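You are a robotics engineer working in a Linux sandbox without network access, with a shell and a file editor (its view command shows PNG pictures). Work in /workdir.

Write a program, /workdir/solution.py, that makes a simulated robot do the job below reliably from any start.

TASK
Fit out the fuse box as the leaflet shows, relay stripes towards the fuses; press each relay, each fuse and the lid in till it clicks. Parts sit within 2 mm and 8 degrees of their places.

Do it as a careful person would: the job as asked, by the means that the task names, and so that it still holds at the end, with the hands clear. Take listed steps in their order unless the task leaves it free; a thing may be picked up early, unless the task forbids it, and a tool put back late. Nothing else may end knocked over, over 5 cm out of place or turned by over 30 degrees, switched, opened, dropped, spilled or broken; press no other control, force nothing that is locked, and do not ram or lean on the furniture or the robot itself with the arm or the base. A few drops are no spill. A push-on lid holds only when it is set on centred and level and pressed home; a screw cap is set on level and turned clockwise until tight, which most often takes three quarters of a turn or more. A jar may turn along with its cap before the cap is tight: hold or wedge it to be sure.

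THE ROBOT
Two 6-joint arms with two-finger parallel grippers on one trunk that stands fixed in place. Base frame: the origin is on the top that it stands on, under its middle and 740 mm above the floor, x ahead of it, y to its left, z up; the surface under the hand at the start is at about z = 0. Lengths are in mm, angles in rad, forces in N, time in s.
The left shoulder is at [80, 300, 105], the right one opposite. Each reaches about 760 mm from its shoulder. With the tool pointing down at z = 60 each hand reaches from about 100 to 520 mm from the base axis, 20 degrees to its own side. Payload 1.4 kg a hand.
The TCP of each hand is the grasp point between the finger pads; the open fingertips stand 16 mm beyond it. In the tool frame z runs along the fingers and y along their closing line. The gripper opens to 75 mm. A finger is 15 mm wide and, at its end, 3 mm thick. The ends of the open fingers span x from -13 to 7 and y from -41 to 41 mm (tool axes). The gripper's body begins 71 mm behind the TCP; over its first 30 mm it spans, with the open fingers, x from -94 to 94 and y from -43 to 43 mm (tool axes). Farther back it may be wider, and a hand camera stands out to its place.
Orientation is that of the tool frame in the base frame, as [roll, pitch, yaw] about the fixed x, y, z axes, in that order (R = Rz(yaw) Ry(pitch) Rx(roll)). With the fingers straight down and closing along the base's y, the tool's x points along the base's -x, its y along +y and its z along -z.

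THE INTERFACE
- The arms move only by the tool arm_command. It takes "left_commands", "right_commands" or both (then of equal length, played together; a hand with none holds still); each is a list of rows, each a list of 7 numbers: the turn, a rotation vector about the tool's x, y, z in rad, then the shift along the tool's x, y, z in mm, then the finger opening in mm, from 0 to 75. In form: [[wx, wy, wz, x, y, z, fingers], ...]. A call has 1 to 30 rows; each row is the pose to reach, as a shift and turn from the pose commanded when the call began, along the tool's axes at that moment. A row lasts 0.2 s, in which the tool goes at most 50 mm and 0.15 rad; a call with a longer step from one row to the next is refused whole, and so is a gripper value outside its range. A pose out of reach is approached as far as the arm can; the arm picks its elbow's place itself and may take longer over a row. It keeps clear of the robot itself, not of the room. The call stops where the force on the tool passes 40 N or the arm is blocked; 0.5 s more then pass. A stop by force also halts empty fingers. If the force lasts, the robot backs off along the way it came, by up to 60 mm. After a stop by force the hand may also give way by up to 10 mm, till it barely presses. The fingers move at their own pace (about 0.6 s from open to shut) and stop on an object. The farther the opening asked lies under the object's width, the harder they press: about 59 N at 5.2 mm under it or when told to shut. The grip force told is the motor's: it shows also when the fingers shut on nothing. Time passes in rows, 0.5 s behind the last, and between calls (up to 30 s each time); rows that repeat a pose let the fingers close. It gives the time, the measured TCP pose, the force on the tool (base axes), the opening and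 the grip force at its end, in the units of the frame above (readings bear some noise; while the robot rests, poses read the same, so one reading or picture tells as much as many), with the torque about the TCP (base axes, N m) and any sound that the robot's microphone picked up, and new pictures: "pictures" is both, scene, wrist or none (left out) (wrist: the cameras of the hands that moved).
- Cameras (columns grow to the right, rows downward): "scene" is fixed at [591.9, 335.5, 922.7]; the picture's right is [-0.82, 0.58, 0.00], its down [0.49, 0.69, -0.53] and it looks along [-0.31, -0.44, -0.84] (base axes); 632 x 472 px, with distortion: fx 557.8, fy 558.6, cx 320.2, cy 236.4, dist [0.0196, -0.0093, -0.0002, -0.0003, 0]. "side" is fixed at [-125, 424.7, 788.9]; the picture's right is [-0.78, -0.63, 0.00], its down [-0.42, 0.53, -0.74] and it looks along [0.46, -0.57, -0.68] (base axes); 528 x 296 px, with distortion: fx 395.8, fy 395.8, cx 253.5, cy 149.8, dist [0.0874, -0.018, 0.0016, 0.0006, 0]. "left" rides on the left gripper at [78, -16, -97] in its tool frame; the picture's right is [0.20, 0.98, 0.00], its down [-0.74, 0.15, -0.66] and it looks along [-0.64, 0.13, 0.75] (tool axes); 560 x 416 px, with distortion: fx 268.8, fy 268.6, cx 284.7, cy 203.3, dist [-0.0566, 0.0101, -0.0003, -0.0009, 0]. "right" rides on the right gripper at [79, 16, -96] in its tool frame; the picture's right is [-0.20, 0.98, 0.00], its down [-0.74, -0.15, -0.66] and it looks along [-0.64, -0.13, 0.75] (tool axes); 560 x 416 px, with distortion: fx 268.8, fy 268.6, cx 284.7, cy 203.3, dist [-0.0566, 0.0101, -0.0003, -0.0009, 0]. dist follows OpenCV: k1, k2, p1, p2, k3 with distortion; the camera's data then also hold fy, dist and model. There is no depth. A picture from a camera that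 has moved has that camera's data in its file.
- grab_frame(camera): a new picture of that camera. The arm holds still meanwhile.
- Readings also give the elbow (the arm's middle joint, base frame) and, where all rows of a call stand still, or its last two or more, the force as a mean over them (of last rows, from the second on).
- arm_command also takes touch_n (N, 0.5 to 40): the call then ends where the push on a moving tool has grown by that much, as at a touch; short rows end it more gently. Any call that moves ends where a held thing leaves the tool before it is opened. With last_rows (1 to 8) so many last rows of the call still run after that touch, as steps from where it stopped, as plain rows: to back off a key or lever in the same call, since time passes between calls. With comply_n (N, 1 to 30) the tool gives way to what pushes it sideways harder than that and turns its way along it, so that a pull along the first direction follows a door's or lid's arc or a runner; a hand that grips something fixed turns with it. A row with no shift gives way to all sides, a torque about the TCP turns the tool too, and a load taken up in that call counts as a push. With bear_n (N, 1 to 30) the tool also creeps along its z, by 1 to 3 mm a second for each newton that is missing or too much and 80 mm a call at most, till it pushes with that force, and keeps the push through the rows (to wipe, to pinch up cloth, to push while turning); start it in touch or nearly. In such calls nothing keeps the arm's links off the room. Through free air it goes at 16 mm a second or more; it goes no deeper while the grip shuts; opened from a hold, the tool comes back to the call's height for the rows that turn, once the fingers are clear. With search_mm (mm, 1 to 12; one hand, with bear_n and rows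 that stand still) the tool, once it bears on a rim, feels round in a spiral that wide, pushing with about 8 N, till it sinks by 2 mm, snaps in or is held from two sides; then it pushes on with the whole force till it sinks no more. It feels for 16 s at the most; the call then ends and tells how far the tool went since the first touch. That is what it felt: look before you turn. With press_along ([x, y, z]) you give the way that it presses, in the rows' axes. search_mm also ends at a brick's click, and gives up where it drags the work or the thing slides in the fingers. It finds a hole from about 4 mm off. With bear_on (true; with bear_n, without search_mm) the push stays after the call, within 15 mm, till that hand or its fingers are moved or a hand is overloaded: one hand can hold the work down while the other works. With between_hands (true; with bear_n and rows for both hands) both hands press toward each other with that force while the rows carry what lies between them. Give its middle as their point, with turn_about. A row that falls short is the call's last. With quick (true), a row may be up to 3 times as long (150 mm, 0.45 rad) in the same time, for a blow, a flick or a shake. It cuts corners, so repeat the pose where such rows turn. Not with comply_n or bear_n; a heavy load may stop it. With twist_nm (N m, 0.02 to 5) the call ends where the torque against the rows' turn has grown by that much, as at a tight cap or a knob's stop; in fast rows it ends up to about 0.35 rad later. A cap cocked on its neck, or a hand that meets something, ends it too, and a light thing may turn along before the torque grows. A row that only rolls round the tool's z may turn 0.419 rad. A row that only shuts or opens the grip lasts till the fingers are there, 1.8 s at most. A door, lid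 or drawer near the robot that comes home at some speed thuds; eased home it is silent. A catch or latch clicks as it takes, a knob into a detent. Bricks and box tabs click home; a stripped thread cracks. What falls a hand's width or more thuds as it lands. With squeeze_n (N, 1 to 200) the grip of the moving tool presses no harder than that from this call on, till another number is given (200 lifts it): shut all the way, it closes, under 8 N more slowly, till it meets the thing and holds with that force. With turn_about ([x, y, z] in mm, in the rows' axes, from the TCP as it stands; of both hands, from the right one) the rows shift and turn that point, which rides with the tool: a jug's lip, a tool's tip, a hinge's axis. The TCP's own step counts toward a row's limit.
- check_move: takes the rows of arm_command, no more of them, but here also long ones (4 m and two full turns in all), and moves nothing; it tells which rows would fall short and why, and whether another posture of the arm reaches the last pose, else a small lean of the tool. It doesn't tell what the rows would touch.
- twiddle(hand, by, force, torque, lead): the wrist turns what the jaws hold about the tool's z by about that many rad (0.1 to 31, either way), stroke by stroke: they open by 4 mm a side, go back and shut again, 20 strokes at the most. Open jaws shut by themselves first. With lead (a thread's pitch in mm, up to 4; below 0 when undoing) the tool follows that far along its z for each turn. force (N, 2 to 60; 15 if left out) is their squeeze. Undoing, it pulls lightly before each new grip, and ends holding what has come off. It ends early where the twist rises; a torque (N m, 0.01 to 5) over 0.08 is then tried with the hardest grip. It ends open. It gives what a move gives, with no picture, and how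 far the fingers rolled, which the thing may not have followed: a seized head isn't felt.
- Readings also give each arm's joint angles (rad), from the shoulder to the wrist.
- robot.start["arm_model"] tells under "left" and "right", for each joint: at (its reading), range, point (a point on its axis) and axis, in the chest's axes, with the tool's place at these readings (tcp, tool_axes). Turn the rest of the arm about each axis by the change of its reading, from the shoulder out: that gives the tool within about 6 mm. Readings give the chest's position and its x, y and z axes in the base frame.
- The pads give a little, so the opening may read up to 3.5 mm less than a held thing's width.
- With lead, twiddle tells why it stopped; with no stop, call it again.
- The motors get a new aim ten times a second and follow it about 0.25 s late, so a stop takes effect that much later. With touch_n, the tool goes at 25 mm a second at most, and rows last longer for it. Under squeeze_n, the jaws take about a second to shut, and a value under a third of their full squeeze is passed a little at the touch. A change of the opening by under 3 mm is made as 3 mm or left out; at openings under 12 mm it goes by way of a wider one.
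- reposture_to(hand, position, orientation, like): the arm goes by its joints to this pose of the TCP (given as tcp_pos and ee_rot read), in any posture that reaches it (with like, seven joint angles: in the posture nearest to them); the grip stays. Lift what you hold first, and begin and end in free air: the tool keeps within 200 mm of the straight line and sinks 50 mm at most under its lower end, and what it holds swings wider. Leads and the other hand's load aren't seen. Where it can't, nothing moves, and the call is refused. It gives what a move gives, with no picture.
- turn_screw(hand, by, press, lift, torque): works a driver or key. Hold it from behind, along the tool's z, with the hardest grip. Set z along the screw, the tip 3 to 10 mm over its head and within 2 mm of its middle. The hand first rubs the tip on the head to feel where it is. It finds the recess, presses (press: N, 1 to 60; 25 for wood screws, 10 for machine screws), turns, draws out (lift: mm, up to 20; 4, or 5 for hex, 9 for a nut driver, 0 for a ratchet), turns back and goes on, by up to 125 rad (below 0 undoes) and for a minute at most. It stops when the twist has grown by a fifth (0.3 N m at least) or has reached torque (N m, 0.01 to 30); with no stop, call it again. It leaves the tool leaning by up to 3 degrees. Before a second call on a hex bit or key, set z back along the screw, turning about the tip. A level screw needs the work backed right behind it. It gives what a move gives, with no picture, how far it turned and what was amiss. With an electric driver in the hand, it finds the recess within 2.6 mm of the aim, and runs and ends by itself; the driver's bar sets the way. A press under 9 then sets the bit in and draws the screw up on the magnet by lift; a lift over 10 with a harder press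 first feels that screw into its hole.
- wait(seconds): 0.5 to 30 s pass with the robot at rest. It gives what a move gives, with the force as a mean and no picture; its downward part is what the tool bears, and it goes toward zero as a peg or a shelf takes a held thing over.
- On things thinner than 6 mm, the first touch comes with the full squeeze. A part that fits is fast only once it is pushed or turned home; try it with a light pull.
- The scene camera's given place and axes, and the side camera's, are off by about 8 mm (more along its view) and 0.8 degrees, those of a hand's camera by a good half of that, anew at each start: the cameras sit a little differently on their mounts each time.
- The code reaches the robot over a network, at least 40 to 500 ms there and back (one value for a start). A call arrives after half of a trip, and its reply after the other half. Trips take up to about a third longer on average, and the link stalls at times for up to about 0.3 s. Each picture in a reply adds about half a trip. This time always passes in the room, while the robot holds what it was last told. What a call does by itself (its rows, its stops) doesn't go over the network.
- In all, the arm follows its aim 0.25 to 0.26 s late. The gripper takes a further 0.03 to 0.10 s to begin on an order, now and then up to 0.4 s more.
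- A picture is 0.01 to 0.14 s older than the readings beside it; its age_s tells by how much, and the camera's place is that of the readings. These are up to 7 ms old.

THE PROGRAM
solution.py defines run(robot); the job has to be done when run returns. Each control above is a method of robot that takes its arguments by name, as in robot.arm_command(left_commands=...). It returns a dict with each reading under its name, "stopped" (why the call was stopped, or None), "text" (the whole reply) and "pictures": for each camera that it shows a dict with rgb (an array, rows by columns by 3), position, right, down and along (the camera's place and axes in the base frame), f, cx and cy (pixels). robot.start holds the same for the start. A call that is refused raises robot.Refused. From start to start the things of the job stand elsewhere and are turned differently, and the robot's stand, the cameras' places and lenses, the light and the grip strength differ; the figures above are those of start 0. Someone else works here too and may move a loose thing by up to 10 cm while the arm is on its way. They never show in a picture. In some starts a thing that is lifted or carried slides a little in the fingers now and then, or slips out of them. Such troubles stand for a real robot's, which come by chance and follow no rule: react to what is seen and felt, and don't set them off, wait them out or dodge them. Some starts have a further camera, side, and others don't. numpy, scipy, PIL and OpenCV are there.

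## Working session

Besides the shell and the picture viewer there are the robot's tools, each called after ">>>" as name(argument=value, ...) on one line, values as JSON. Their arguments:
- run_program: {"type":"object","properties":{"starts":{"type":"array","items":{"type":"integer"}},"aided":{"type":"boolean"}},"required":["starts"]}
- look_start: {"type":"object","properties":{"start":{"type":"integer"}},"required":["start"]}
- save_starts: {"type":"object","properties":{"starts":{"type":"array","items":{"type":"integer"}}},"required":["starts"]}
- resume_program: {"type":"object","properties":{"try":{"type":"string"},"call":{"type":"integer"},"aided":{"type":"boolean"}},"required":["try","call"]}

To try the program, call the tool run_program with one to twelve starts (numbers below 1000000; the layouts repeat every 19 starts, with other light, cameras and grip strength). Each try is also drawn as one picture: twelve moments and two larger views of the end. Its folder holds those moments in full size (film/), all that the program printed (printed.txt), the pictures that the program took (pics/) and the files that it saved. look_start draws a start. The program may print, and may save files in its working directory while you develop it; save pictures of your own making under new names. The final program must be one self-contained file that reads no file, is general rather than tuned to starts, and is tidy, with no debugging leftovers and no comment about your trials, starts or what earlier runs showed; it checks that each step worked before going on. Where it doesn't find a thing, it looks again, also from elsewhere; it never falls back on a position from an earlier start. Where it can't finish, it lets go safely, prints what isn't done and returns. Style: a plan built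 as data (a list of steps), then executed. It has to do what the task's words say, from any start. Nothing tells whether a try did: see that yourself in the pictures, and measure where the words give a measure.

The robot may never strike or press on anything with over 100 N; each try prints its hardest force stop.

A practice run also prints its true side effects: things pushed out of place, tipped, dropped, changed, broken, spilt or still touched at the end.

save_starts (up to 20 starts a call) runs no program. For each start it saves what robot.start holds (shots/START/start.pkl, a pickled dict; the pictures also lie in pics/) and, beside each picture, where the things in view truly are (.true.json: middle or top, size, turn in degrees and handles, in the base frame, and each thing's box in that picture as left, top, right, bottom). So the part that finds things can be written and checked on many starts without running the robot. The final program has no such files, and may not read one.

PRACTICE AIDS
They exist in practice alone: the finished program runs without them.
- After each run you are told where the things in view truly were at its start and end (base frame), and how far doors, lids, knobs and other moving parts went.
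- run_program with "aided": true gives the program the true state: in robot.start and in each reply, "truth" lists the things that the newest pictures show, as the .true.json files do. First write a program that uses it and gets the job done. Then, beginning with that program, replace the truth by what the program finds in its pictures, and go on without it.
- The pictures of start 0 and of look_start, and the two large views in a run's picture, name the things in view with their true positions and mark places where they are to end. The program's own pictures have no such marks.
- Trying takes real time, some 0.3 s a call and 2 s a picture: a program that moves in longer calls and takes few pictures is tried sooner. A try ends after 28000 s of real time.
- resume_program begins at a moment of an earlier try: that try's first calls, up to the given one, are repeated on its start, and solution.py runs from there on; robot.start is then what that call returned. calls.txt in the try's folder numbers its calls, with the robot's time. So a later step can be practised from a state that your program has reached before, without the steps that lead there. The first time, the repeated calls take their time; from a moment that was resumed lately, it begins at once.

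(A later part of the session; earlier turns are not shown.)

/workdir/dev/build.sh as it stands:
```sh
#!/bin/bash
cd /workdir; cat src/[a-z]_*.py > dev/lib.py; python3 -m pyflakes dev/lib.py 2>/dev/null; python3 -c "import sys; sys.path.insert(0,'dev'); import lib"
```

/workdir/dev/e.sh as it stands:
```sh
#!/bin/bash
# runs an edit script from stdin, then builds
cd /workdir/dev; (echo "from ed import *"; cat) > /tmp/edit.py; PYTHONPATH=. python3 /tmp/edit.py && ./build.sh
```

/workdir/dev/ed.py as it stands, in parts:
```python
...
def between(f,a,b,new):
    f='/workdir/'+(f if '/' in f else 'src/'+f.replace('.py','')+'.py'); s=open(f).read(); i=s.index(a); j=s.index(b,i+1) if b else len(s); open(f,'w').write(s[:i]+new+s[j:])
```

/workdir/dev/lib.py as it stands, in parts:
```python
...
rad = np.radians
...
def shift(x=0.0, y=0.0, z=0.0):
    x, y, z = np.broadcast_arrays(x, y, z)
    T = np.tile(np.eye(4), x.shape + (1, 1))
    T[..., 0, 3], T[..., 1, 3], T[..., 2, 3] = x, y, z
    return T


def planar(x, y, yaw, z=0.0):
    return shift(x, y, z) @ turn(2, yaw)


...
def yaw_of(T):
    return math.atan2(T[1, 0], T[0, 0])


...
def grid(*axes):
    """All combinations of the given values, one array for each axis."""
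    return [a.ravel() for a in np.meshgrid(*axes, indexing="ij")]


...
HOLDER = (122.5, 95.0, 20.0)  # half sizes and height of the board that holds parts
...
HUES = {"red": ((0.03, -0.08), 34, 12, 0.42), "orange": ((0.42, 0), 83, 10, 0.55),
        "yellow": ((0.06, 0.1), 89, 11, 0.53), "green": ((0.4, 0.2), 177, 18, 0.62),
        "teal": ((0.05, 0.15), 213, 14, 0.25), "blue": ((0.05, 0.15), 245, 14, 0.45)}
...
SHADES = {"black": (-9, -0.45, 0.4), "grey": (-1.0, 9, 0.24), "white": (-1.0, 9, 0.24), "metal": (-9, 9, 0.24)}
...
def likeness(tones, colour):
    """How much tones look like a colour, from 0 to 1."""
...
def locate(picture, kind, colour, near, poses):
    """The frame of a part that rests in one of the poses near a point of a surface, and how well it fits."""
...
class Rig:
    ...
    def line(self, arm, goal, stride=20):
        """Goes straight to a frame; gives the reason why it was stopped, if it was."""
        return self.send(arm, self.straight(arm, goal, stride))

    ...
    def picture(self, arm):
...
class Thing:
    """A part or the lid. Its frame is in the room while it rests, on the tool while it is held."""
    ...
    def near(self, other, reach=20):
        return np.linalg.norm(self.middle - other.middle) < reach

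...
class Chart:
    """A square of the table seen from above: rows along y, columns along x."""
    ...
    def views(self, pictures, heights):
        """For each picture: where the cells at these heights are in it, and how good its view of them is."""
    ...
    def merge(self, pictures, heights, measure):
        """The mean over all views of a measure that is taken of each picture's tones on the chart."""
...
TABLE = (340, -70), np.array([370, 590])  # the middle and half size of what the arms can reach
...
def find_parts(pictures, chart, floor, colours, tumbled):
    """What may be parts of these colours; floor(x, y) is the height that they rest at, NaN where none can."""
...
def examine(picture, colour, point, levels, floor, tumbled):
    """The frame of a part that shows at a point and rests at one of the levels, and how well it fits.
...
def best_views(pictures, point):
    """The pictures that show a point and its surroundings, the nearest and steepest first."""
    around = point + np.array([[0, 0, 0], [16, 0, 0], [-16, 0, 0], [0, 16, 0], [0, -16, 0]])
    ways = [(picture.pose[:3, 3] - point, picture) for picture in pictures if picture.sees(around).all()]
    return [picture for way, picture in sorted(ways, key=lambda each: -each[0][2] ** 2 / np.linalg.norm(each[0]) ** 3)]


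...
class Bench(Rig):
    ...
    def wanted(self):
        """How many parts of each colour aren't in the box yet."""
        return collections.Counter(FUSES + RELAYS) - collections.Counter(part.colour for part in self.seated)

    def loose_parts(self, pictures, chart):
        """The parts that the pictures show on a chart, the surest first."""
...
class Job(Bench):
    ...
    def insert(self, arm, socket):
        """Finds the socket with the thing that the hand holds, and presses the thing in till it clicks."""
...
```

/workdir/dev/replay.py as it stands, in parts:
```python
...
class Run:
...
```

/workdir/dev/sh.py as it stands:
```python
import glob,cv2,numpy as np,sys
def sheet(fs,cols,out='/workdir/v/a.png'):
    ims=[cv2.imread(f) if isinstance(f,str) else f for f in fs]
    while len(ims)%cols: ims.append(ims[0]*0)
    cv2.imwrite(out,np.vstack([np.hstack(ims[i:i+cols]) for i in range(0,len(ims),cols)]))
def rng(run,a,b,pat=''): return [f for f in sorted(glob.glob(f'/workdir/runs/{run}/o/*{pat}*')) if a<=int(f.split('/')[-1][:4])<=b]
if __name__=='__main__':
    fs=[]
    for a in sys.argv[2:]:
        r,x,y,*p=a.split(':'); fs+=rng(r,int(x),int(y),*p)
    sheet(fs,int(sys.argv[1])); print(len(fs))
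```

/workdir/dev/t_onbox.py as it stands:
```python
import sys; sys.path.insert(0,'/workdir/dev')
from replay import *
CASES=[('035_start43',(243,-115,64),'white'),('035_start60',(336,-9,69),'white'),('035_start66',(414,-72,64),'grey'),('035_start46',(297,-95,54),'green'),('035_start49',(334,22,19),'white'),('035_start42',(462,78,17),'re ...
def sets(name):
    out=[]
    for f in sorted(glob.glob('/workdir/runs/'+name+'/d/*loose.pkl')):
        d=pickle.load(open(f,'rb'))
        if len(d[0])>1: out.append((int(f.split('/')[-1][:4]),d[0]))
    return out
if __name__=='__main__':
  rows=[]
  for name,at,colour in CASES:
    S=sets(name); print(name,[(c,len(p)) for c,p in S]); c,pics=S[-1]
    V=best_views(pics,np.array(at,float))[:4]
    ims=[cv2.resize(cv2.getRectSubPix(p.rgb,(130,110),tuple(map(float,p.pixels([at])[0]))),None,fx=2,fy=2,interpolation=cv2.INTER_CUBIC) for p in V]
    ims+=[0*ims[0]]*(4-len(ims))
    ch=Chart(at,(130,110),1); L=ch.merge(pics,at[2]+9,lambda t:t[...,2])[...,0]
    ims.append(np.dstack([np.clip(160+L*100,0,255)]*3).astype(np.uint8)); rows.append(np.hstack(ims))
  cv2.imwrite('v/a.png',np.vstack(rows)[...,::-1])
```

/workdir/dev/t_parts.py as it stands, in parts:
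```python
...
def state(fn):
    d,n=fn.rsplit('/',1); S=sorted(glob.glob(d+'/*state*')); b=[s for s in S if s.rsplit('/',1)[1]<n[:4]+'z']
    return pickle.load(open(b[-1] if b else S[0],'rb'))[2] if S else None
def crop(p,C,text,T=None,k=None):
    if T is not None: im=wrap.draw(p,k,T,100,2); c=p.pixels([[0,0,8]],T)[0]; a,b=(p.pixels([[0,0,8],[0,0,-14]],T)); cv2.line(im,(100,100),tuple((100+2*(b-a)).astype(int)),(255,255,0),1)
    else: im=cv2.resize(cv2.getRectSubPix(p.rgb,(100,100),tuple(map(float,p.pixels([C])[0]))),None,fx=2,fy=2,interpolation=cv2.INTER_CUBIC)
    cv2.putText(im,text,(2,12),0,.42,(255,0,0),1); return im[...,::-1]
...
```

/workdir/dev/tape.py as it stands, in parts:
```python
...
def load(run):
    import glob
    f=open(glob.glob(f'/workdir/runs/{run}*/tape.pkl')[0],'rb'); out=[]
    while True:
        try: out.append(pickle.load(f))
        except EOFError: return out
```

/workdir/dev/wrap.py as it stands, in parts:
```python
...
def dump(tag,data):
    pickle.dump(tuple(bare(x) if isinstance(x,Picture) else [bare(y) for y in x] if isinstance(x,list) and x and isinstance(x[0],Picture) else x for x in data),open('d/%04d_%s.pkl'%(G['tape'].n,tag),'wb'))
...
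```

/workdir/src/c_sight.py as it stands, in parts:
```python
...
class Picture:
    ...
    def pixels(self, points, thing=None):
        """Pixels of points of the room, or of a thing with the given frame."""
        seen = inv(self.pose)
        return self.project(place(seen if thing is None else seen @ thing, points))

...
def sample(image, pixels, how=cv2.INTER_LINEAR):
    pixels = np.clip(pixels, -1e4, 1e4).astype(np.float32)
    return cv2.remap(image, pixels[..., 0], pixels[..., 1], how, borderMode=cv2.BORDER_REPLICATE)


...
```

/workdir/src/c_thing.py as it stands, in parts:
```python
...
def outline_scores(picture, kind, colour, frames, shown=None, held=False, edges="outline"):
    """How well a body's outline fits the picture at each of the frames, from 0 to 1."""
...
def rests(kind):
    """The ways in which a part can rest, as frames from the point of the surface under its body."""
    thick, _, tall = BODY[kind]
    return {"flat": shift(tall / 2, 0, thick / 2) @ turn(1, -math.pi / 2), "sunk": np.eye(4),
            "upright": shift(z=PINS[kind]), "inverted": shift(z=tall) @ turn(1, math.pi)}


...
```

View /workdir/v/a.png

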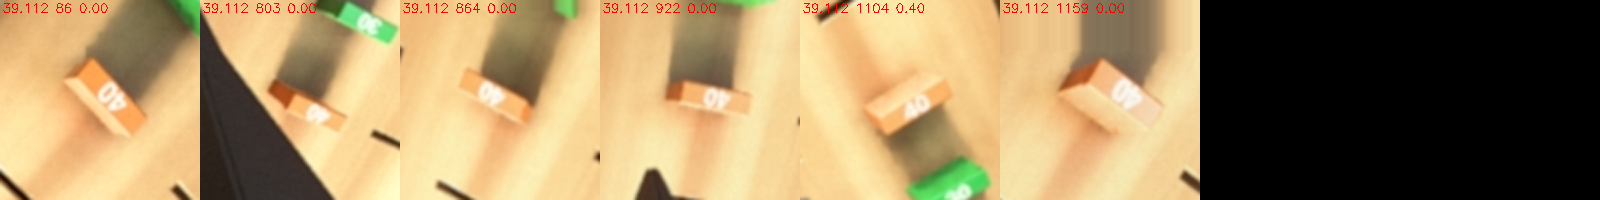

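```bash
cd /workdir; cat > dev/t_or4.py <<'EOF'
import sys; sys.path.insert(0,'/workdir/dev')
from t_onbox import *
from t_parts import state
np.set_printoptions(precision=2,suppress=True,linewidth=200)
P=np.array([324,212,38.]); rows=[]
for c,pics in sets('039_start112'):
    job=state('/workdir/runs/039_start112/d/%04d_loose.pkl'%c); ch=Chart(P,60,2); line=[]
    for w in (((0.15,0.2),67,12,0.42),((0.15,0.2),67,12,0.36)):
        lib.HUES['orange']=w
        im=ch.merge(pics,38,lambda t:likeness(t,'orange'))[...,0]
        radii=np.hypot(*np.meshgrid(*[np.arange(-16,17)*2]*2)); disc,ring=(radii<10).astype(np.float32),((radii>25)&(radii<32)).astype(np.float32)
        b=cv2.filter2D(im,-1,disc/disc.sum()-1.6*ring/ring.sum()); cell=np.unravel_index(b.argmax(),b.shape); pt=np.array([ch.x[cell],ch.y[cell],38])
        fits=[examine(p,'orange',pt,[20.],job.floor,False)[1] for p in best_views(pics,pt)[:2]]
        line.append('blob %.2f at %s fits %s'%(b.max(),pt[:2]-P[:2],np.array(fits)))
    print(c,*line,sep=' | ')
EOF
python3 dev/t_or4.py
```

```text
86 | blob 0.25 at [-15.  -1.] fits [0.18 0.14] | blob 0.32 at [9. 5.] fits [0.41 0.2 ]
655 | blob 0.34 at [59.  5.] fits [0.41 0.3 ] | blob 0.46 at [59.  5.] fits [0.41 0.  ]
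747 | blob 0.34 at [57. 13.] fits [0.14 0.15] | blob 0.41 at [59. 11.] fits [0.38 0.22]
803 | blob 0.33 at [-17.  -5.] fits [0.27 0.16] | blob 0.36 at [-17.  -7.] fits [0.42 0.25]
864 | blob 0.24 at [-9. -3.] fits [0.42 0.65] | blob 0.32 at [-9. -1.] fits [0.47 0.65]
922 | blob 0.50 at [59.  9.] fits [0.39 0.35] | blob 0.56 at [59.  9.] fits [0.4  0.39]
980 | blob 0.33 at [-11.  -7.] fits [0.36 0.73] | blob 0.41 at [-11.  -7.] fits [0.41 0.8 ]
1042 | blob 0.33 at [ 5. -5.] fits [0.51 0.48] | blob 0.37 at [ 5. -5.] fits [0.54 0.49]
1104 | blob 0.30 at [ 59. -59.] fits [0.31 0.34] | blob 0.33 at [ 9. -5.] fits [0.29 0.57]
1159 | blob 0.23 at [17. -1.] fits [0.14 0.26] | blob 0.24 at [17. -1.] fits [0.14 0.72]
```

```bash
cd /workdir; cat > dev/t_or5.py <<'EOF'
import sys; sys.path.insert(0,'/workdir/dev')
from t_onbox import *
P=np.array([324,212,38.]); cols=[]
for c,pics in sets('039_start112')[:8]:
    ch=Chart(P,90,1); col=[]
    rgb=np.zeros(ch.x.shape+(3,)); W=1e-6
    for p,at,w in ch.views(pics,38): rgb+=sample(p.rgb,at)*w[...,None]; W=W+w[...,None]
    col.append((rgb/W).astype(np.uint8))
    for w in (((0.42,0),83,10,0.55),((0.15,0.2),67,12,0.42)):
        lib.HUES['orange']=w
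        col.append(np.dstack([ch.merge(pics,38,lambda t:likeness(t,'orange'))[...,0]*255]*3).astype(np.uint8))
    cols.append(np.vstack(col))
cv2.imwrite('v/a.png',np.hstack(cols)[...,::-1])
EOF
python3 dev/t_or5.py
```

```text
(no output)
```

View /workdir/v/a.png

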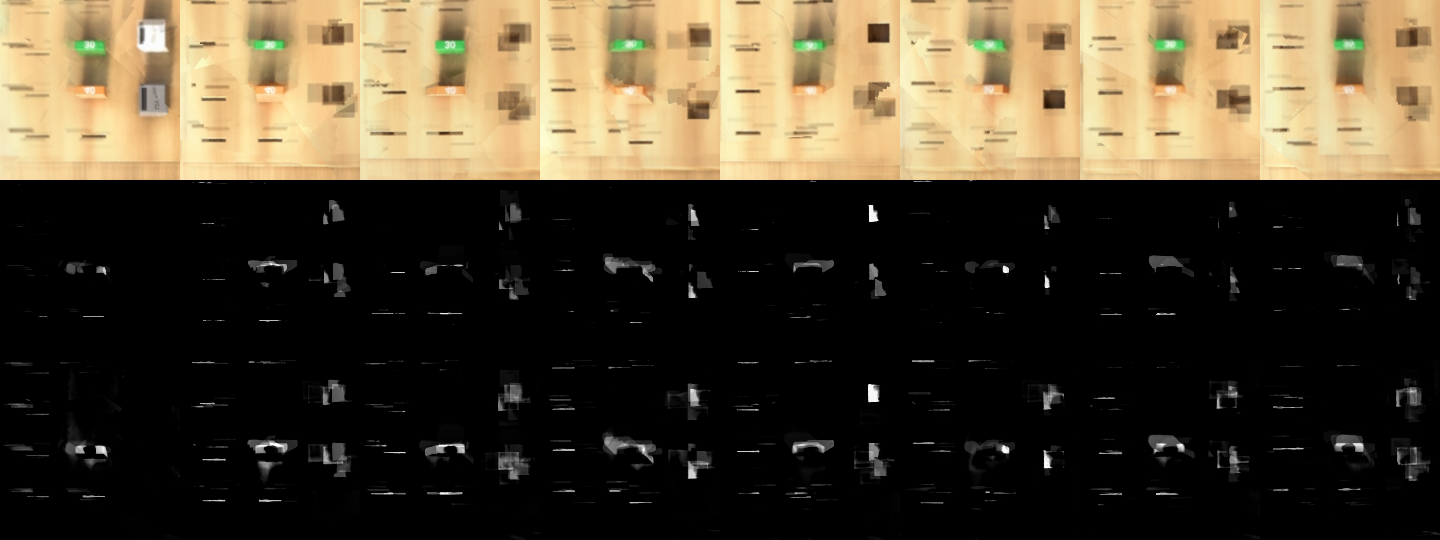

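```bash
cd /workdir; cp dev/lib.py dev/lib_039.py; dev/e.sh <<'EOF'
sub('c_thing','"orange": ((0.42, 0), 83, 10, 0.55)','"orange": ((0.15, 0.2), 67, 12, 0.4)')
sub('g_scene','''            for _ in range(10 if colour in SHADES else 5):
''','''            for _ in range(10):
''')
sub('g_scene','''                around = np.hypot(chart.x - point[0], chart.y - point[1]) < 20
                blobs[around] = 0
''','''                around = chart.round(point, 20)
                if kind == "fuse":  # its figures or a glare may leave only its ends coloured
                    point[:2] = chart.centre(image, point, 22)
                blobs[around | chart.round(point, 20)] = 0
''')
sub('g_scene','''    def views(self, pictures, heights):
''','''    def round(self, point, radius):
        """Which cells lie within a radius of a point."""
        return np.hypot(self.x - point[0], self.y - point[1]) < radius

    def centre(self, image, point, radius):
        """The middle of the patch in an image that reaches a point."""
        for _ in range(2):
            weights = image * self.round(point, radius)
            point = [np.average(self.x, weights=weights), np.average(self.y, weights=weights)]
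        return point

    def views(self, pictures, heights):
''')
sub('i_bench','blind[np.hypot(x - target[0], y - target[1]) < 45] = 0','blind[chart.round(target, 45)] = 0')
sub('i_bench','blind[np.hypot(x - target[0], y - target[1]) < 25] = 0','blind[chart.round(target, 25)] = 0')
EOF
sed -i 's/def round(self, point, radius)/def around(self, point, radius)/; s/chart\.round(/chart.around(/g; s/self\.round(point/self.around(point/' src/*.py; dev/build.sh; grep -n "around" src/g_scene.py src/i_bench.py
time python3 dev/t_or3.py 039_start112,039_start110,039_start114 multi "[((0.15,0.2),67,12,0.36),((0.15,0.2),67,12,0.4)]"; python3 - <<'EOF'
import pickle
R=pickle.load(open('/workdir/v/or3.pkl','rb'))
for r in R: print(r[0],r[1],round(r[2],2),r[3],end=' | ')
EOF
```

```text
src/g_scene.py:60:    def around(self, point, radius):
src/g_scene.py:67:            weights = image * self.around(point, radius)
src/g_scene.py:195:                around = chart.around(point, 20)
src/g_scene.py:198:                blobs[around | chart.around(point, 20)] = 0
src/g_scene.py:199:                views, levels = best_views(pictures, point)[:2], np.unique(heights[around & np.isfinite(heights)])
src/g_scene.py:231:    around = point + np.array([[0, 0, 0], [16, 0, 0], [-16, 0, 0], [0, 16, 0], [0, -16, 0]])
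src/g_scene.py:232:    ways = [(picture.pose[:3, 3] - point, picture) for picture in pictures if picture.sees(around).all()]
src/i_bench.py:140:    def look_around(self, arm, pictures):
src/i_bench.py:160:                blind[chart.around(target, 45)] = 0
src/i_bench.py:161:            blind[chart.around(target, 25)] = 0
src/i_bench.py:173:            self.look_around(arm, pictures)
src/i_bench.py:198:            self.look_around(arm, pictures)
((0.15, 0.2), 67, 12, 0.36) due 13 <.3: 3 <.45: 5 pct [0.   0.   0.53] false 1 >.45: 0 >.55 0
((0.15, 0.2), 67, 12, 0.4) due 13 <.3: 2 <.45: 6 pct [0.   0.25 0.49] false 0 >.45: 0 >.55 0
0 false 0.38 39.110 85 | 0 due 0 39.110 85 | 1 due 0.36 39.110 85 | 0 due 0.31 39.112 86 | 1 due 0.32 39.112 86 | 0 due 0.68 39.112 655 | 1 due 0.57 39.112 655 | 0 due 0.53 39.112 747 | 1 due 0.31 39.112 747 | 0 due 0.59 39.112 803 | 1 due 0.53 39.112 803 | 0 due 0.59 39.112 864 | 1 due 0.52 39.112 864 | 0 due 0 39.112 922 | 1 due 0 39.112 922 | 0 due 0.62 39.112 980 | 1 due 0.59 39.112 980 | 0 due 0.5 39.112 1042 | 1 due 0.49 39.112 1042 | 0 due 0.45 39.112 1104 | 1 due 0.43 39.112 1104 | 0 due 0 39.112 1159 | 1 due 0 39.112 1159 | 0 due 0.73 39.114 88 | 1 due 0.75 39.114 88 | 0 due 0.62 39.114 234 | 1 due 0.62 39.114 234 | 
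real	1m32.335s
user	2m53.264s
sys	0m7.154s
```

```bash
cd /workdir; cat > dev/t_or6.py <<'EOF'
import sys; sys.path.insert(0,'/workdir/dev')
from t_onbox import *
from t_parts import state,crop
import sh
np.set_printoptions(precision=2,suppress=True,linewidth=200)
ims=[]
for name,c in (('039_start110',85),('039_start112',86),('039_start112',747),('039_start112',922),('039_start112',1104),('039_start112',1159)):
    pics=dict(sets(name))[c]; job=state('/workdir/runs/%s/d/%04d_loose.pkl'%(name,c)); job.upset=False; job.wanted=lambda:{'orange':1}
    C=np.array([t['centre'] for t in Run(name).tape[min(c,86) and next(n for n,x in Run(name).tape.items() if any(t['name']=='orange fuse' for t in x[3].get('truth') or []))][3]['truth'] if t['name']=='orange fuse'][0],float)
    ex=lib.examine; got=[]
    def spy(picture,colour,point,*a):
        T,s=ex(picture,colour,point,*a)
        if np.hypot(*(point-C)[:2])<40: got.append(crop(picture,0,'%d %.2f %s'%(c,s,(point-C)[:2].round()),T,'fuse'))
        return T,s
    lib.examine=spy; job.loose_parts(pics,Chart(*TABLE,2)); lib.examine=ex; ims+=got[:4]; print(name,c,C,len(got))
sh.sheet(ims,8,'v/a.png')
EOF
python3 dev/t_or6.py
```

```text
039_start110 85 [324. 162.  24.] 2
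039_start112 86 [324. 213.  24.] 2
039_start112 747 [324. 213.  24.] 2
039_start112 922 [324. 213.  24.] 2
039_start112 1104 [324. 213.  24.] 2
039_start112 1159 [324. 213.  24.] 0
```

View /workdir/v/a.png

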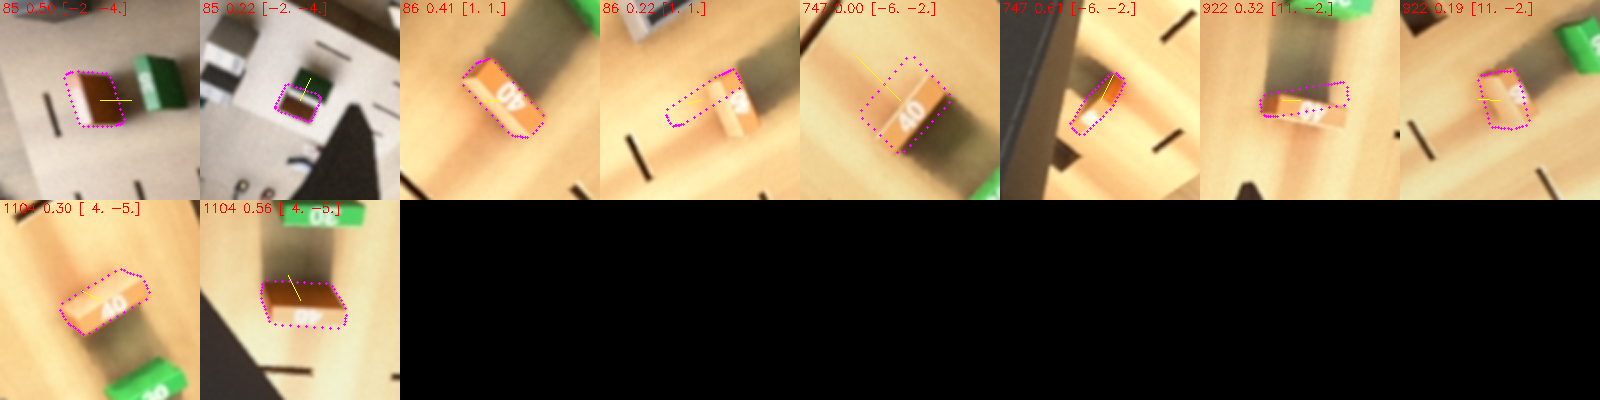

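```bash
cd /workdir; cat src/b_facts.py; cat > dev/t_or7.py <<'EOF'
import sys; sys.path.insert(0,'/workdir/dev')
from t_onbox import *
from t_parts import state,crop
np.set_printoptions(precision=2,suppress=True,linewidth=200)
name,c='039_start112',1159
pics=dict(sets(name))[c]; job=state('/workdir/runs/%s/d/%04d_loose.pkl'%(name,c)); job.upset=False; job.wanted=lambda:{'orange':1}
ex=lib.examine
def spy(picture,colour,point,*a):
    T,s=ex(picture,colour,point,*a); px=picture.pixels([point])[0]; t=cv2.getRectSubPix(picture.tones,(21,21),tuple(map(float,px))); l=likeness(t,'orange')
    print(point,round(s,2),(t*l[...,None]).sum((0,1))/(l.sum()+1e-6)); return T,s
lib.examine=spy; job.loose_parts(pics,Chart(*TABLE,2))
# yaw of sunk parts against the holder's
errs=[]
for fn in sorted(glob.glob('/workdir/runs/03[379]*/d/*loose*'))[::3]:
    pics,corner,found,holder,box,truth=pickle.load(open(fn,'rb'))
    for p in [Thing(*f) for f in found]:
        if p.sunk and p.fit>0.6: errs.append((p.kind=='fuse',(math.degrees(yaw_of(p.T)-yaw_of(holder))+45)%(180 if p.kind=='fuse' else 90)-45))
e=np.array(errs)
for k in (0,1): print(k,(e[:,0]==k).sum(),np.percentile(e[e[:,0]==k,1],[0,1,10,50,90,99,100]))
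EOF
python3 dev/t_or7.py
```

```text
# ------------------------------------------------------ the job and its things

FUSES = ("red", "yellow", "green", "blue", "yellow", "orange", "green", "red")  # from the red tab
RELAYS = ("grey", "white", "grey", "teal")
KINDS = {**dict.fromkeys(FUSES, "fuse"), **dict.fromkeys(RELAYS, "relay"), "black": "lid"}  # by colour

# The box's frame lies in the middle of its top, x away from the red tab, y towards the relays.
BOX_HEIGHT = 50.0
SOCKETS = {"fuse": [shift((i - 3.5) * 31, -27) for i in range(8)],
           "relay": [shift((i - 1.5) * 62, 30) for i in range(4)],
           "lid": [planar(0, 0, math.pi / 2, 38)]}
OUTLINE = {"fuse": (5.95, 16.25), "relay": (15.7, 15.8)}  # half sizes of the printed frames

# A thing's frame lies under its body, z towards its head, a relay's stripe at -y; when it is
# seated, that is its socket's frame. The lid's body is its handle, which is black.
BODY = {"fuse": (8.6, 29.0, 22.0), "relay": (28.0, 28.0, 26.0), "lid": (14.0, 70.0, 14.0)}
PINS = {"fuse": 12.0, "relay": 11.0, "lid": 48.0}  # how far the thing reaches below its body
STROKE = {"fuse": 12.0, "relay": 11.0, "lid": 10.0}  # from the first touch to the seat
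PLAYS = {"fuse": (0.5, 0.8), "relay": (0.55, 0.55), "lid": (2.0, 2.0)}  # how far off it still goes in
DROOP = {"fuse": 0.0, "relay": 0.0, "lid": 5.0}  # of an arm that carries it
LID_TOP = 57.0  # while it waits on its board

HOLDER = (122.5, 95.0, 20.0)  # half sizes and height of the board that holds parts
SLOTS = {"fuse": [(x, y, 13, 1.8) for x in (-92, -29.3) for y in (-67.5, -22.5, 22.5, 67.5)],
         "relay": [(x, y, 11, 10.3) for x in (32, 92) for y in (-31.7, 31.7)]}


class Trouble(Exception):
    """A step did not go as it should."""
[388.53 225.64  38.  ] 0.29 [ 0.42  0.74 -0.97]
[388.53 225.64  38.  ] 0.34 [ 0.42  0.74 -0.99]
[446.27 224.14  38.  ] 0.36 [ 0.38  0.69 -1.02]
[446.27 224.14  38.  ] 0.39 [ 0.39  0.68 -1.  ]
[443.59 162.06  38.  ] 0.31 [ 0.39  0.7  -1.  ]
[443.59 162.06  38.  ] 0.19 [ 0.31  0.58 -0.87]
[385.46 158.68  38.  ] 0.37 [ 0.42  0.74 -1.07]
[385.46 158.68  38.  ] 0.27 [ 0.41  0.73 -0.96]
[ 441.69 -308.17    7.  ] 0.06 [ 0.28  0.59 -0.04]
[ 441.69 -308.17    7.  ] 0.04 [0.28 0.58 0.03]
[ 424.58 -378.45    7.  ] 0.0 [0.28 0.57 0.07]
[ 424.58 -378.45    7.  ] 0.13 [0.28 0.57 0.06]
[ 477.09 -361.54    7.  ] 0.0 [0.27 0.58 0.01]
[ 477.09 -361.54    7.  ] 0.0 [0.27 0.56 0.12]
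[ 468.39 -415.99    7.  ] 0.0 [0.28 0.6  0.11]
[ 468.39 -415.99    7.  ] 0.0 [0.26 0.54 0.14]
[ 422.04 -397.      7.  ] 0.0 [0.28 0.57 0.  ]
[ 422.04 -397.      7.  ] 0.13 [0.27 0.56 0.04]
[ 419.11 -415.23    7.  ] 0.0 [ 0.28  0.56 -0.05]
[ 419.11 -415.23    7.  ] 0.16 [0.27 0.56 0.03]
0 52 [-1.86 -1.83 -0.56  0.01  0.78  2.18  2.97]
1 108 [87.55 87.67 88.96 89.88 90.81 91.54 91.67]
```

```bash
cd /workdir; dev/e.sh <<'EOF'
sub('c_thing','''def locate(picture, kind, colour, near, poses):
    """The frame of a part that rests in one of the poses near a point of a surface, and how well it fits."""
    steps, found = np.arange(-9, 9.1, 1.5), []
    x, y, yaw = grid(steps, steps, rad(np.arange(0, 90 if kind == "relay" else 180, 6)))
    for pose in poses:
''','''def locate(picture, kind, colour, near, poses, slant=None):
    """The frame of a part that rests in one of the poses near a point of a surface, and how well it fits.

    One that is sunk in a slot has the slot's `slant`.
    """
    steps, yaws, found = np.arange(-9, 9.1, 1.5), rad(np.arange(0, 90 if kind == "relay" else 180, 6)), []
    for pose in poses:
        x, y, yaw = grid(steps, steps, [slant] if pose == "sunk" and slant is not None else yaws)
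''')
sub('g_scene','''            for _ in range(10):
''','''            for _ in range(10 if colour in SHADES else 20):
''')
sub('g_scene','def find_parts(pictures, chart, floor, colours, tumbled):','def find_parts(pictures, chart, floor, slant, colours, tumbled):')
sub('g_scene','examine(picture, colour, point, levels, floor, tumbled) for','examine(picture, colour, point, levels, floor, slant, tumbled) for')
sub('g_scene','def examine(picture, colour, point, levels, floor, tumbled):','def examine(picture, colour, point, levels, floor, slant, tumbled):')
sub('g_scene','("flat", "sunk")[:1 + (level == HOLDER[2])])','("flat", "sunk")[:1 + (level == HOLDER[2])], slant)')
sub('i_bench','''        found, kept = find_parts(pictures, chart, self.floor, list(self.wanted()), self.upset), []
''','''        slant = None if self.holder is None else yaw_of(self.holder) + math.pi / 2
        found, kept = find_parts(pictures, chart, self.floor, slant, list(self.wanted()), self.upset), []
''')
EOF
time python3 dev/t_or3.py 039_start112,039_start110,039_start114 multi "[((0.15,0.2),67,12,0.36),((0.15,0.2),67,12,0.4)]"; python3 - <<'EOF'
import pickle
R=pickle.load(open('/workdir/v/or3.pkl','rb'))
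for r in R: print(r[0],r[1],round(r[2],2),r[3],end=' | ')
EOF
python3 dev/t_or3.py 039_start112,039_start110 single "[((0.15,0.2),67,12,0.36),((0.15,0.2),67,12,0.4)]"; python3 - <<'EOF'
import pickle
R=pickle.load(open('/workdir/v/or3.pkl','rb'))
for r in R: print(r[0],r[1],round(r[2],2),r[3],end=' | ')
EOF
```

```text
((0.15, 0.2), 67, 12, 0.36) due 13 <.3: 2 <.45: 6 pct [0.   0.26 0.5 ] false 0 >.45: 0 >.55 0
((0.15, 0.2), 67, 12, 0.4) due 13 <.3: 1 <.45: 4 pct [0.2  0.35 0.51] false 0 >.45: 0 >.55 0
0 due 0.32 39.110 85 | 1 due 0.33 39.110 85 | 0 due 0.36 39.112 86 | 1 due 0.35 39.112 86 | 0 due 0.68 39.112 655 | 1 due 0.57 39.112 655 | 0 due 0.54 39.112 747 | 1 due 0.51 39.112 747 | 0 due 0.59 39.112 803 | 1 due 0.53 39.112 803 | 0 due 0.59 39.112 864 | 1 due 0.52 39.112 864 | 0 due 0 39.112 922 | 1 due 0 39.112 922 | 0 due 0.62 39.112 980 | 1 due 0.59 39.112 980 | 0 due 0.5 39.112 1042 | 1 due 0.5 39.112 1042 | 0 due 0.45 39.112 1104 | 1 due 0.42 39.112 1104 | 0 due 0 39.112 1159 | 1 due 0.46 39.112 1159 | 0 due 0.73 39.114 88 | 1 due 0.75 39.114 88 | 0 due 0.43 39.114 234 | 1 due 0.62 39.114 234 | ((0.15, 0.2), 67, 12, 0.36) due 11 <.3: 1 <.45: 1 pct [0.24 0.49 0.71] false 4 >.45: 0 >.55 0
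((0.15, 0.2), 67, 12, 0.4) due 11 <.3: 0 <.45: 1 pct [0.43 0.51 0.68] false 1 >.45: 0 >.55 0
0 due 0.74 39.110 629 | 1 due 0.74 39.110 629 | 0 due 0.88 39.110 644 | 1 due 0.85 39.110 644 | 0 due 0.94 39.110 650 | 1 due 0.94 39.110 650 | 0 false 0.3 39.112 200 | 0 due 0.64 39.112 592 | 1 due 0.58 39.112 592 | 0 due 0.76 39.112 596 | 1 due 0.75 39.112 596 | 0 false 0.32 39.112 602 | 0 due 0.62 39.112 602 | 1 false 0.3 39.112 602 | 1 due 0.53 39.112 602 | 0 due 0.49 39.112 660 | 1 due 0.49 39.112 660 | 0 due 0.71 39.112 664 | 1 due 0.68 39.112 664 | 0 due 0.5 39.112 672 | 1 due 0.37 39.112 672 | 0 false 0.31 39.112 676 | 0 due 0.75 39.112 676 | 1 due 0.73 39.112 676 | 0 false 0.31 39.112 682 | 0 due 0 39.112 682 | 1 due 0.54 39.112 682 | 
real	1m47.698s
user	3m22.237s
sys	0m7.945s
```

```bash
cd /workdir; dev/e.sh <<'EOF'
sub('c_thing','"orange": ((0.15, 0.2), 67, 12, 0.4)','"orange": ((0.15, 0.2), 65, 14, 0.4)')
EOF
cat > dev/t_cmp.py <<'EOF'
"""t_cmp.py runs : parts found now against those found in the run"""
import sys,pickle,glob,time; sys.path.insert(0,'/workdir/dev')
from lib import *
import lib,wrap,sh
from t_parts import state,crop
from multiprocessing import Pool
def one(fn):
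    pics,corner,found,holder,box,truth=pickle.load(open(fn,'rb'))
    job=state(fn)
    if job is None: return []
    job.upset=False; job.holder=holder; N=int(fn.split('/')[-1][:4]); tag=fn.split('/')[-3][1:3]+'.'+fn.split('/')[-3][9:]+' %d'%N
    c0=time.process_time(); new=job.loose_parts(pics,Chart(*TABLE,2) if len(pics)>1 else Chart(corner+139,140,2)); old=[Thing(*f) for f in found]; out=[('cpu',len(pics)>1,time.process_time()-c0)]
    for p in old:
        m=[q for q in new if q.colour==p.colour and q.near(p,6) and q.T[:3,2]@p.T[:3,2]>.9]
        out.append(('both',p.fit,m[0].fit,tag,p.colour) if m else ('gone',p.fit,0,tag,p.colour,crop(best_views(pics,p.middle)[0],0,'%s %s %.2f'%(tag,p.colour[:3],p.fit),p.T,p.kind) if best_views(pics,p.middle) else None))
    for p in new:
        if not [q for q in old if q.colour==p.colour and q.near(p,6) and q.T[:3,2]@p.T[:3,2]>.9]:
            out.append(('new',0,p.fit,tag,p.colour,crop(best_views(pics,p.middle)[0],0,'%s %s %.2f'%(tag,p.colour[:3],p.fit),p.T,p.kind) if best_views(pics,p.middle) else None))
    return out
if __name__=='__main__':
    fs=sorted(sum([glob.glob(f'/workdir/runs/{r}*/d/*loose*') for r in sys.argv[1].split(',')],[]))
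    R=sum(Pool(2).map(one,fs,2),[]); pickle.dump(R,open('/workdir/v/cmp.pkl','wb'))
    print(collections.Counter(r[0] for r in R),'cpu',[np.mean([r[2] for r in R if r[:2]==('cpu',k)]).round(1) for k in (0,1)])
    d=np.array([r[2]-r[1] for r in R if r[0]=='both']); print('change',np.percentile(d,[0,1,5,50,95,99,100]).round(2))
    for kind,o,i in (('gone','a',1),('new','b',2)):
        print(kind,'>0.45:',sum(r[i]>.45 for r in R if r[0]==kind))
        ims=[r[5] for r in sorted([r for r in R if r[0]==kind],key=lambda r:-r[i]) if r[5] is not None]
        if ims: sh.sheet(ims[:24],8,f'/workdir/v/{o}.png')
EOF
time python3 dev/t_cmp.py 039
```

```text
Counter({'both': 631, 'cpu': 277, 'new': 35, 'gone': 35}) cpu [np.float64(0.8), np.float64(13.0)]
change [-0.63 -0.12 -0.04  0.    0.06  0.26  0.47]
gone >0.45: 26
new >0.45: 20
real	4m8.616s
user	8m1.595s
sys	0m10.071s
```

View /workdir/v/a.png

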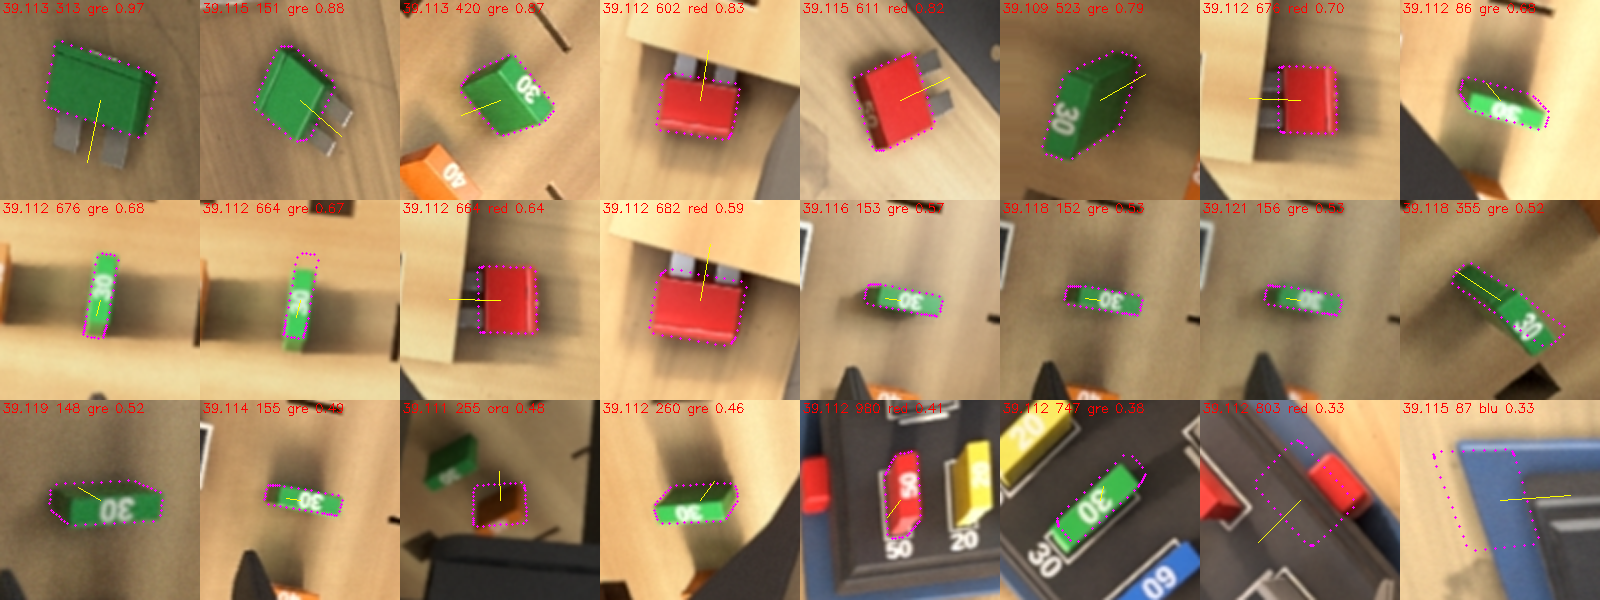

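View /workdir/v/b.png

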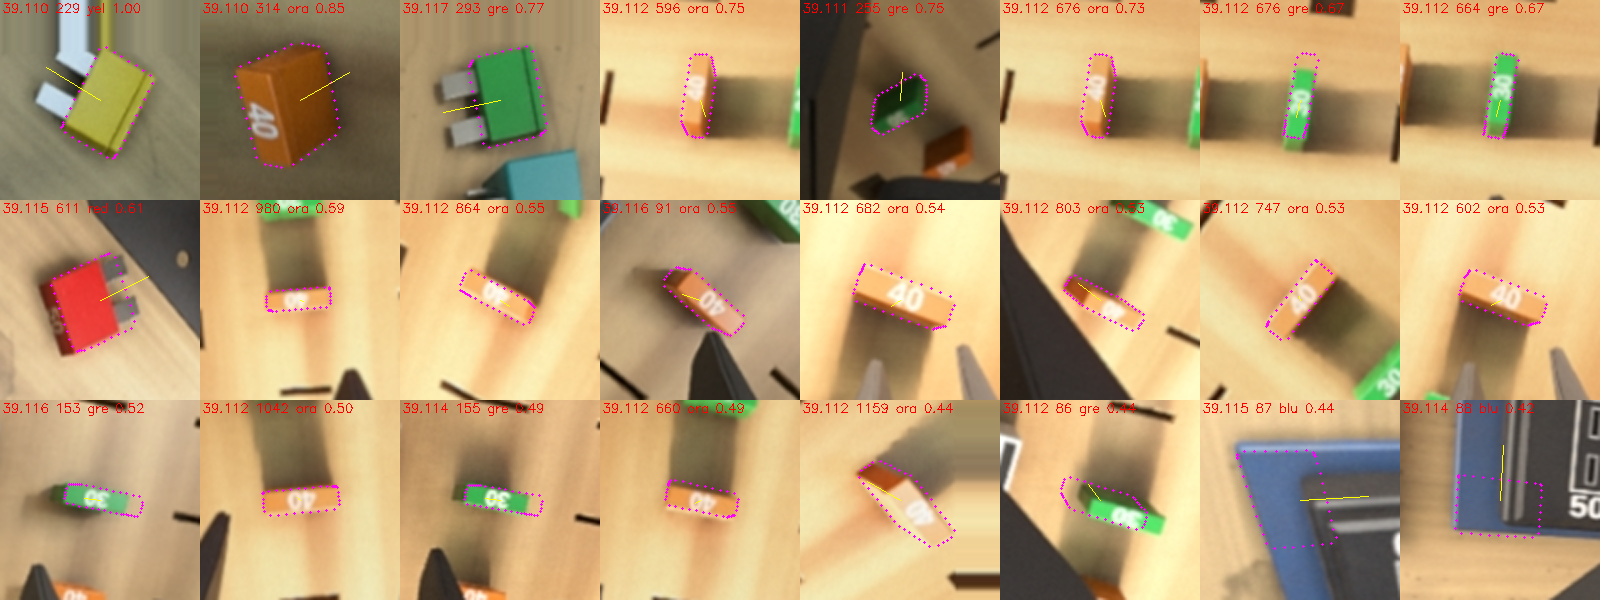

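```bash
cd /workdir; dev/e.sh <<'EOF'
between('c_thing','def locate(picture, kind, colour, near, poses, slant=None):','        scores = outline_scores(picture, kind, colour, frames)\n','''def locate(picture, kind, colour, near, poses, slots=()):
    """The frame of a part that rests near a point, in one of the poses or sunk in a slot, and how well it fits."""
    steps, found = np.arange(-9, 9.1, 1.5), []
    x, y, yaw = grid(steps, steps, rad(np.arange(0, 90 if kind == "relay" else 180, 6)))
    searches = [(pose, planar(near[0] + x, near[1] + y, yaw, near[2]) @ rests(kind)[pose]) for pose in poses]
    searches += [("sunk", slot @ shift(*grid(*[np.arange(-7, 7.1)] * 2))) for slot in slots
                 if np.linalg.norm(slot[:3, 3] - near) < 24 and abs(slot[2, 3] - near[2]) < 1]
    for pose, frames in searches:
''')
sub('g_scene','floor, slant, colours, tumbled):','floor, slots, colours, tumbled):')
sub('g_scene','levels, floor, slant, tumbled) for','levels, floor, slots(kind), tumbled) for')
sub('g_scene','levels, floor, slant, tumbled):','levels, floor, slots, tumbled):')
sub('g_scene','("flat", "sunk")[:1 + (level == HOLDER[2])], slant)','["flat"], slots)')
sub('g_scene','("inverted", "upright"))','["inverted", "upright"])')
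sub('g_scene','''                if kind == "fuse":  # its figures or a glare may leave only its ends coloured
                    point[:2] = chart.centre(image, point, 22)
                blobs[around | chart.around(point, 20)] = 0
''','''                blobs[around] = 0
''')
between('g_scene','    def centre(self, image, point, radius):','    def views(self','')
between('i_bench','        slant = None if','            if part.fit > 0.3 and','''        found, kept = find_parts(pictures, chart, self.floor, self.slots, list(self.wanted()), self.upset), []
        for part in sorted(found, key=lambda each: -each.fit):
''')
sub('i_bench','''    def park(self, arm):
''','''    def slots(self, kind):
        """The frames of the parts of a kind that the holder could hold."""
        places = [] if self.holder is None else SLOTS[kind]
        return [self.holder @ planar(x, y, math.pi / 2, HOLDER[2]) for x, y, _, _ in places]

    def park(self, arm):
''')
EOF
sed -n '/^def locate(/,/^def fit_resting/p' src/c_thing.py; sed -n '/def loose_parts/,/def inspect(/p' src/i_bench.py; sed -n '/def around/,/def merge/p' src/g_scene.py; time python3 dev/t_cmp.py 039
```

```text
def locate(picture, kind, colour, near, poses, slots=()):
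    """The frame of a part that rests near a point, in one of the poses or sunk in a slot, and how well it fits."""
    steps, found = np.arange(-9, 9.1, 1.5), []
    x, y, yaw = grid(steps, steps, rad(np.arange(0, 90 if kind == "relay" else 180, 6)))
    searches = [(pose, planar(near[0] + x, near[1] + y, yaw, near[2]) @ rests(kind)[pose]) for pose in poses]
    searches += [("sunk", slot @ shift(*grid(*[np.arange(-7, 7.1)] * 2))) for slot in slots
                 if np.linalg.norm(slot[:3, 3] - near) < 24 and abs(slot[2, 3] - near[2]) < 1]
    for pose, frames in searches:
        scores = outline_scores(picture, kind, colour, frames)
        if kind == "relay":  # its sides may lie in deep shade
            scores += 0.7 * outline_scores(picture, kind, colour, frames, edges="upper")
        T, _ = fit_resting(picture, kind, colour, frames[scores.argmax()])
        T, mark = way_round(picture, kind, T, pose)
        found.append((outline_scores(picture, kind, colour, T[None])[0] + 0.5 * min(mark, 0.5), mark, T))
    _, mark, T = max(found, key=lambda each: each[0])
    T, share = fit_resting(picture, kind, colour, T)
    return T, share * ramp(mark, 0, 0.2) * plainness(picture, kind, T)


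def fit_resting(picture, kind, colour, T):
    def loose_parts(self, pictures, chart):
        """The parts that the pictures show on a chart, the surest first."""
        found, kept = find_parts(pictures, chart, self.floor, self.slots, list(self.wanted()), self.upset), []
        for part in sorted(found, key=lambda each: -each.fit):
            if part.fit > 0.3 and not any(map(part.near, kept)):
                kept.append(part)
        return kept

    def inspect(self, part):
    def around(self, point, radius):
        """Which cells lie within a radius of a point."""
        return np.hypot(self.x - point[0], self.y - point[1]) < radius

    def views(self, pictures, heights):
        """For each picture: where the cells at these heights are in it, and how good its view of them is."""
        points = np.stack(np.broadcast_arrays(self.x, self.y, heights), -1).reshape(-1, 3)
        for picture in pictures:
            local = place(inv(picture.pose), points)
            lengths = np.linalg.norm(local, axis=1)
            steep = (picture.pose[2, 3] - points[:, 2]) / lengths
            at = picture.project(local).reshape(*self.x.shape, 2).astype(np.float32)
            worth = (steep * 300 / lengths) ** 4 * (steep > 0.55) * (local[:, 2] > 0.55 * lengths) * (lengths < 560)
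            if worth.any():
                yield picture, at, (worth.reshape(self.x.shape) * sample(picture.free, at)).astype(np.float32)

    def merge(self, pictures, heights, measure):
Counter({'both': 653, 'cpu': 277, 'new': 31, 'gone': 13}) cpu [np.float64(1.1), np.float64(17.3)]
change [-0.29 -0.05 -0.01  0.    0.04  0.24  0.48]
gone >0.45: 8
new >0.45: 20
real	5m46.654s
user	11m4.932s
sys	0m16.361s
```

```bash
cd /workdir; python3 -c "
import cv2,numpy as np
a,b=cv2.imread('v/a.png'),cv2.imread('v/b.png'); cv2.imwrite('v/a.png',cv2.resize(np.vstack([a,np.full((10,a.shape[1],3),255,np.uint8),b]),None,fx=.85,fy=.85,interpolation=cv2.INTER_AREA))"
```

```text
(no output)
```

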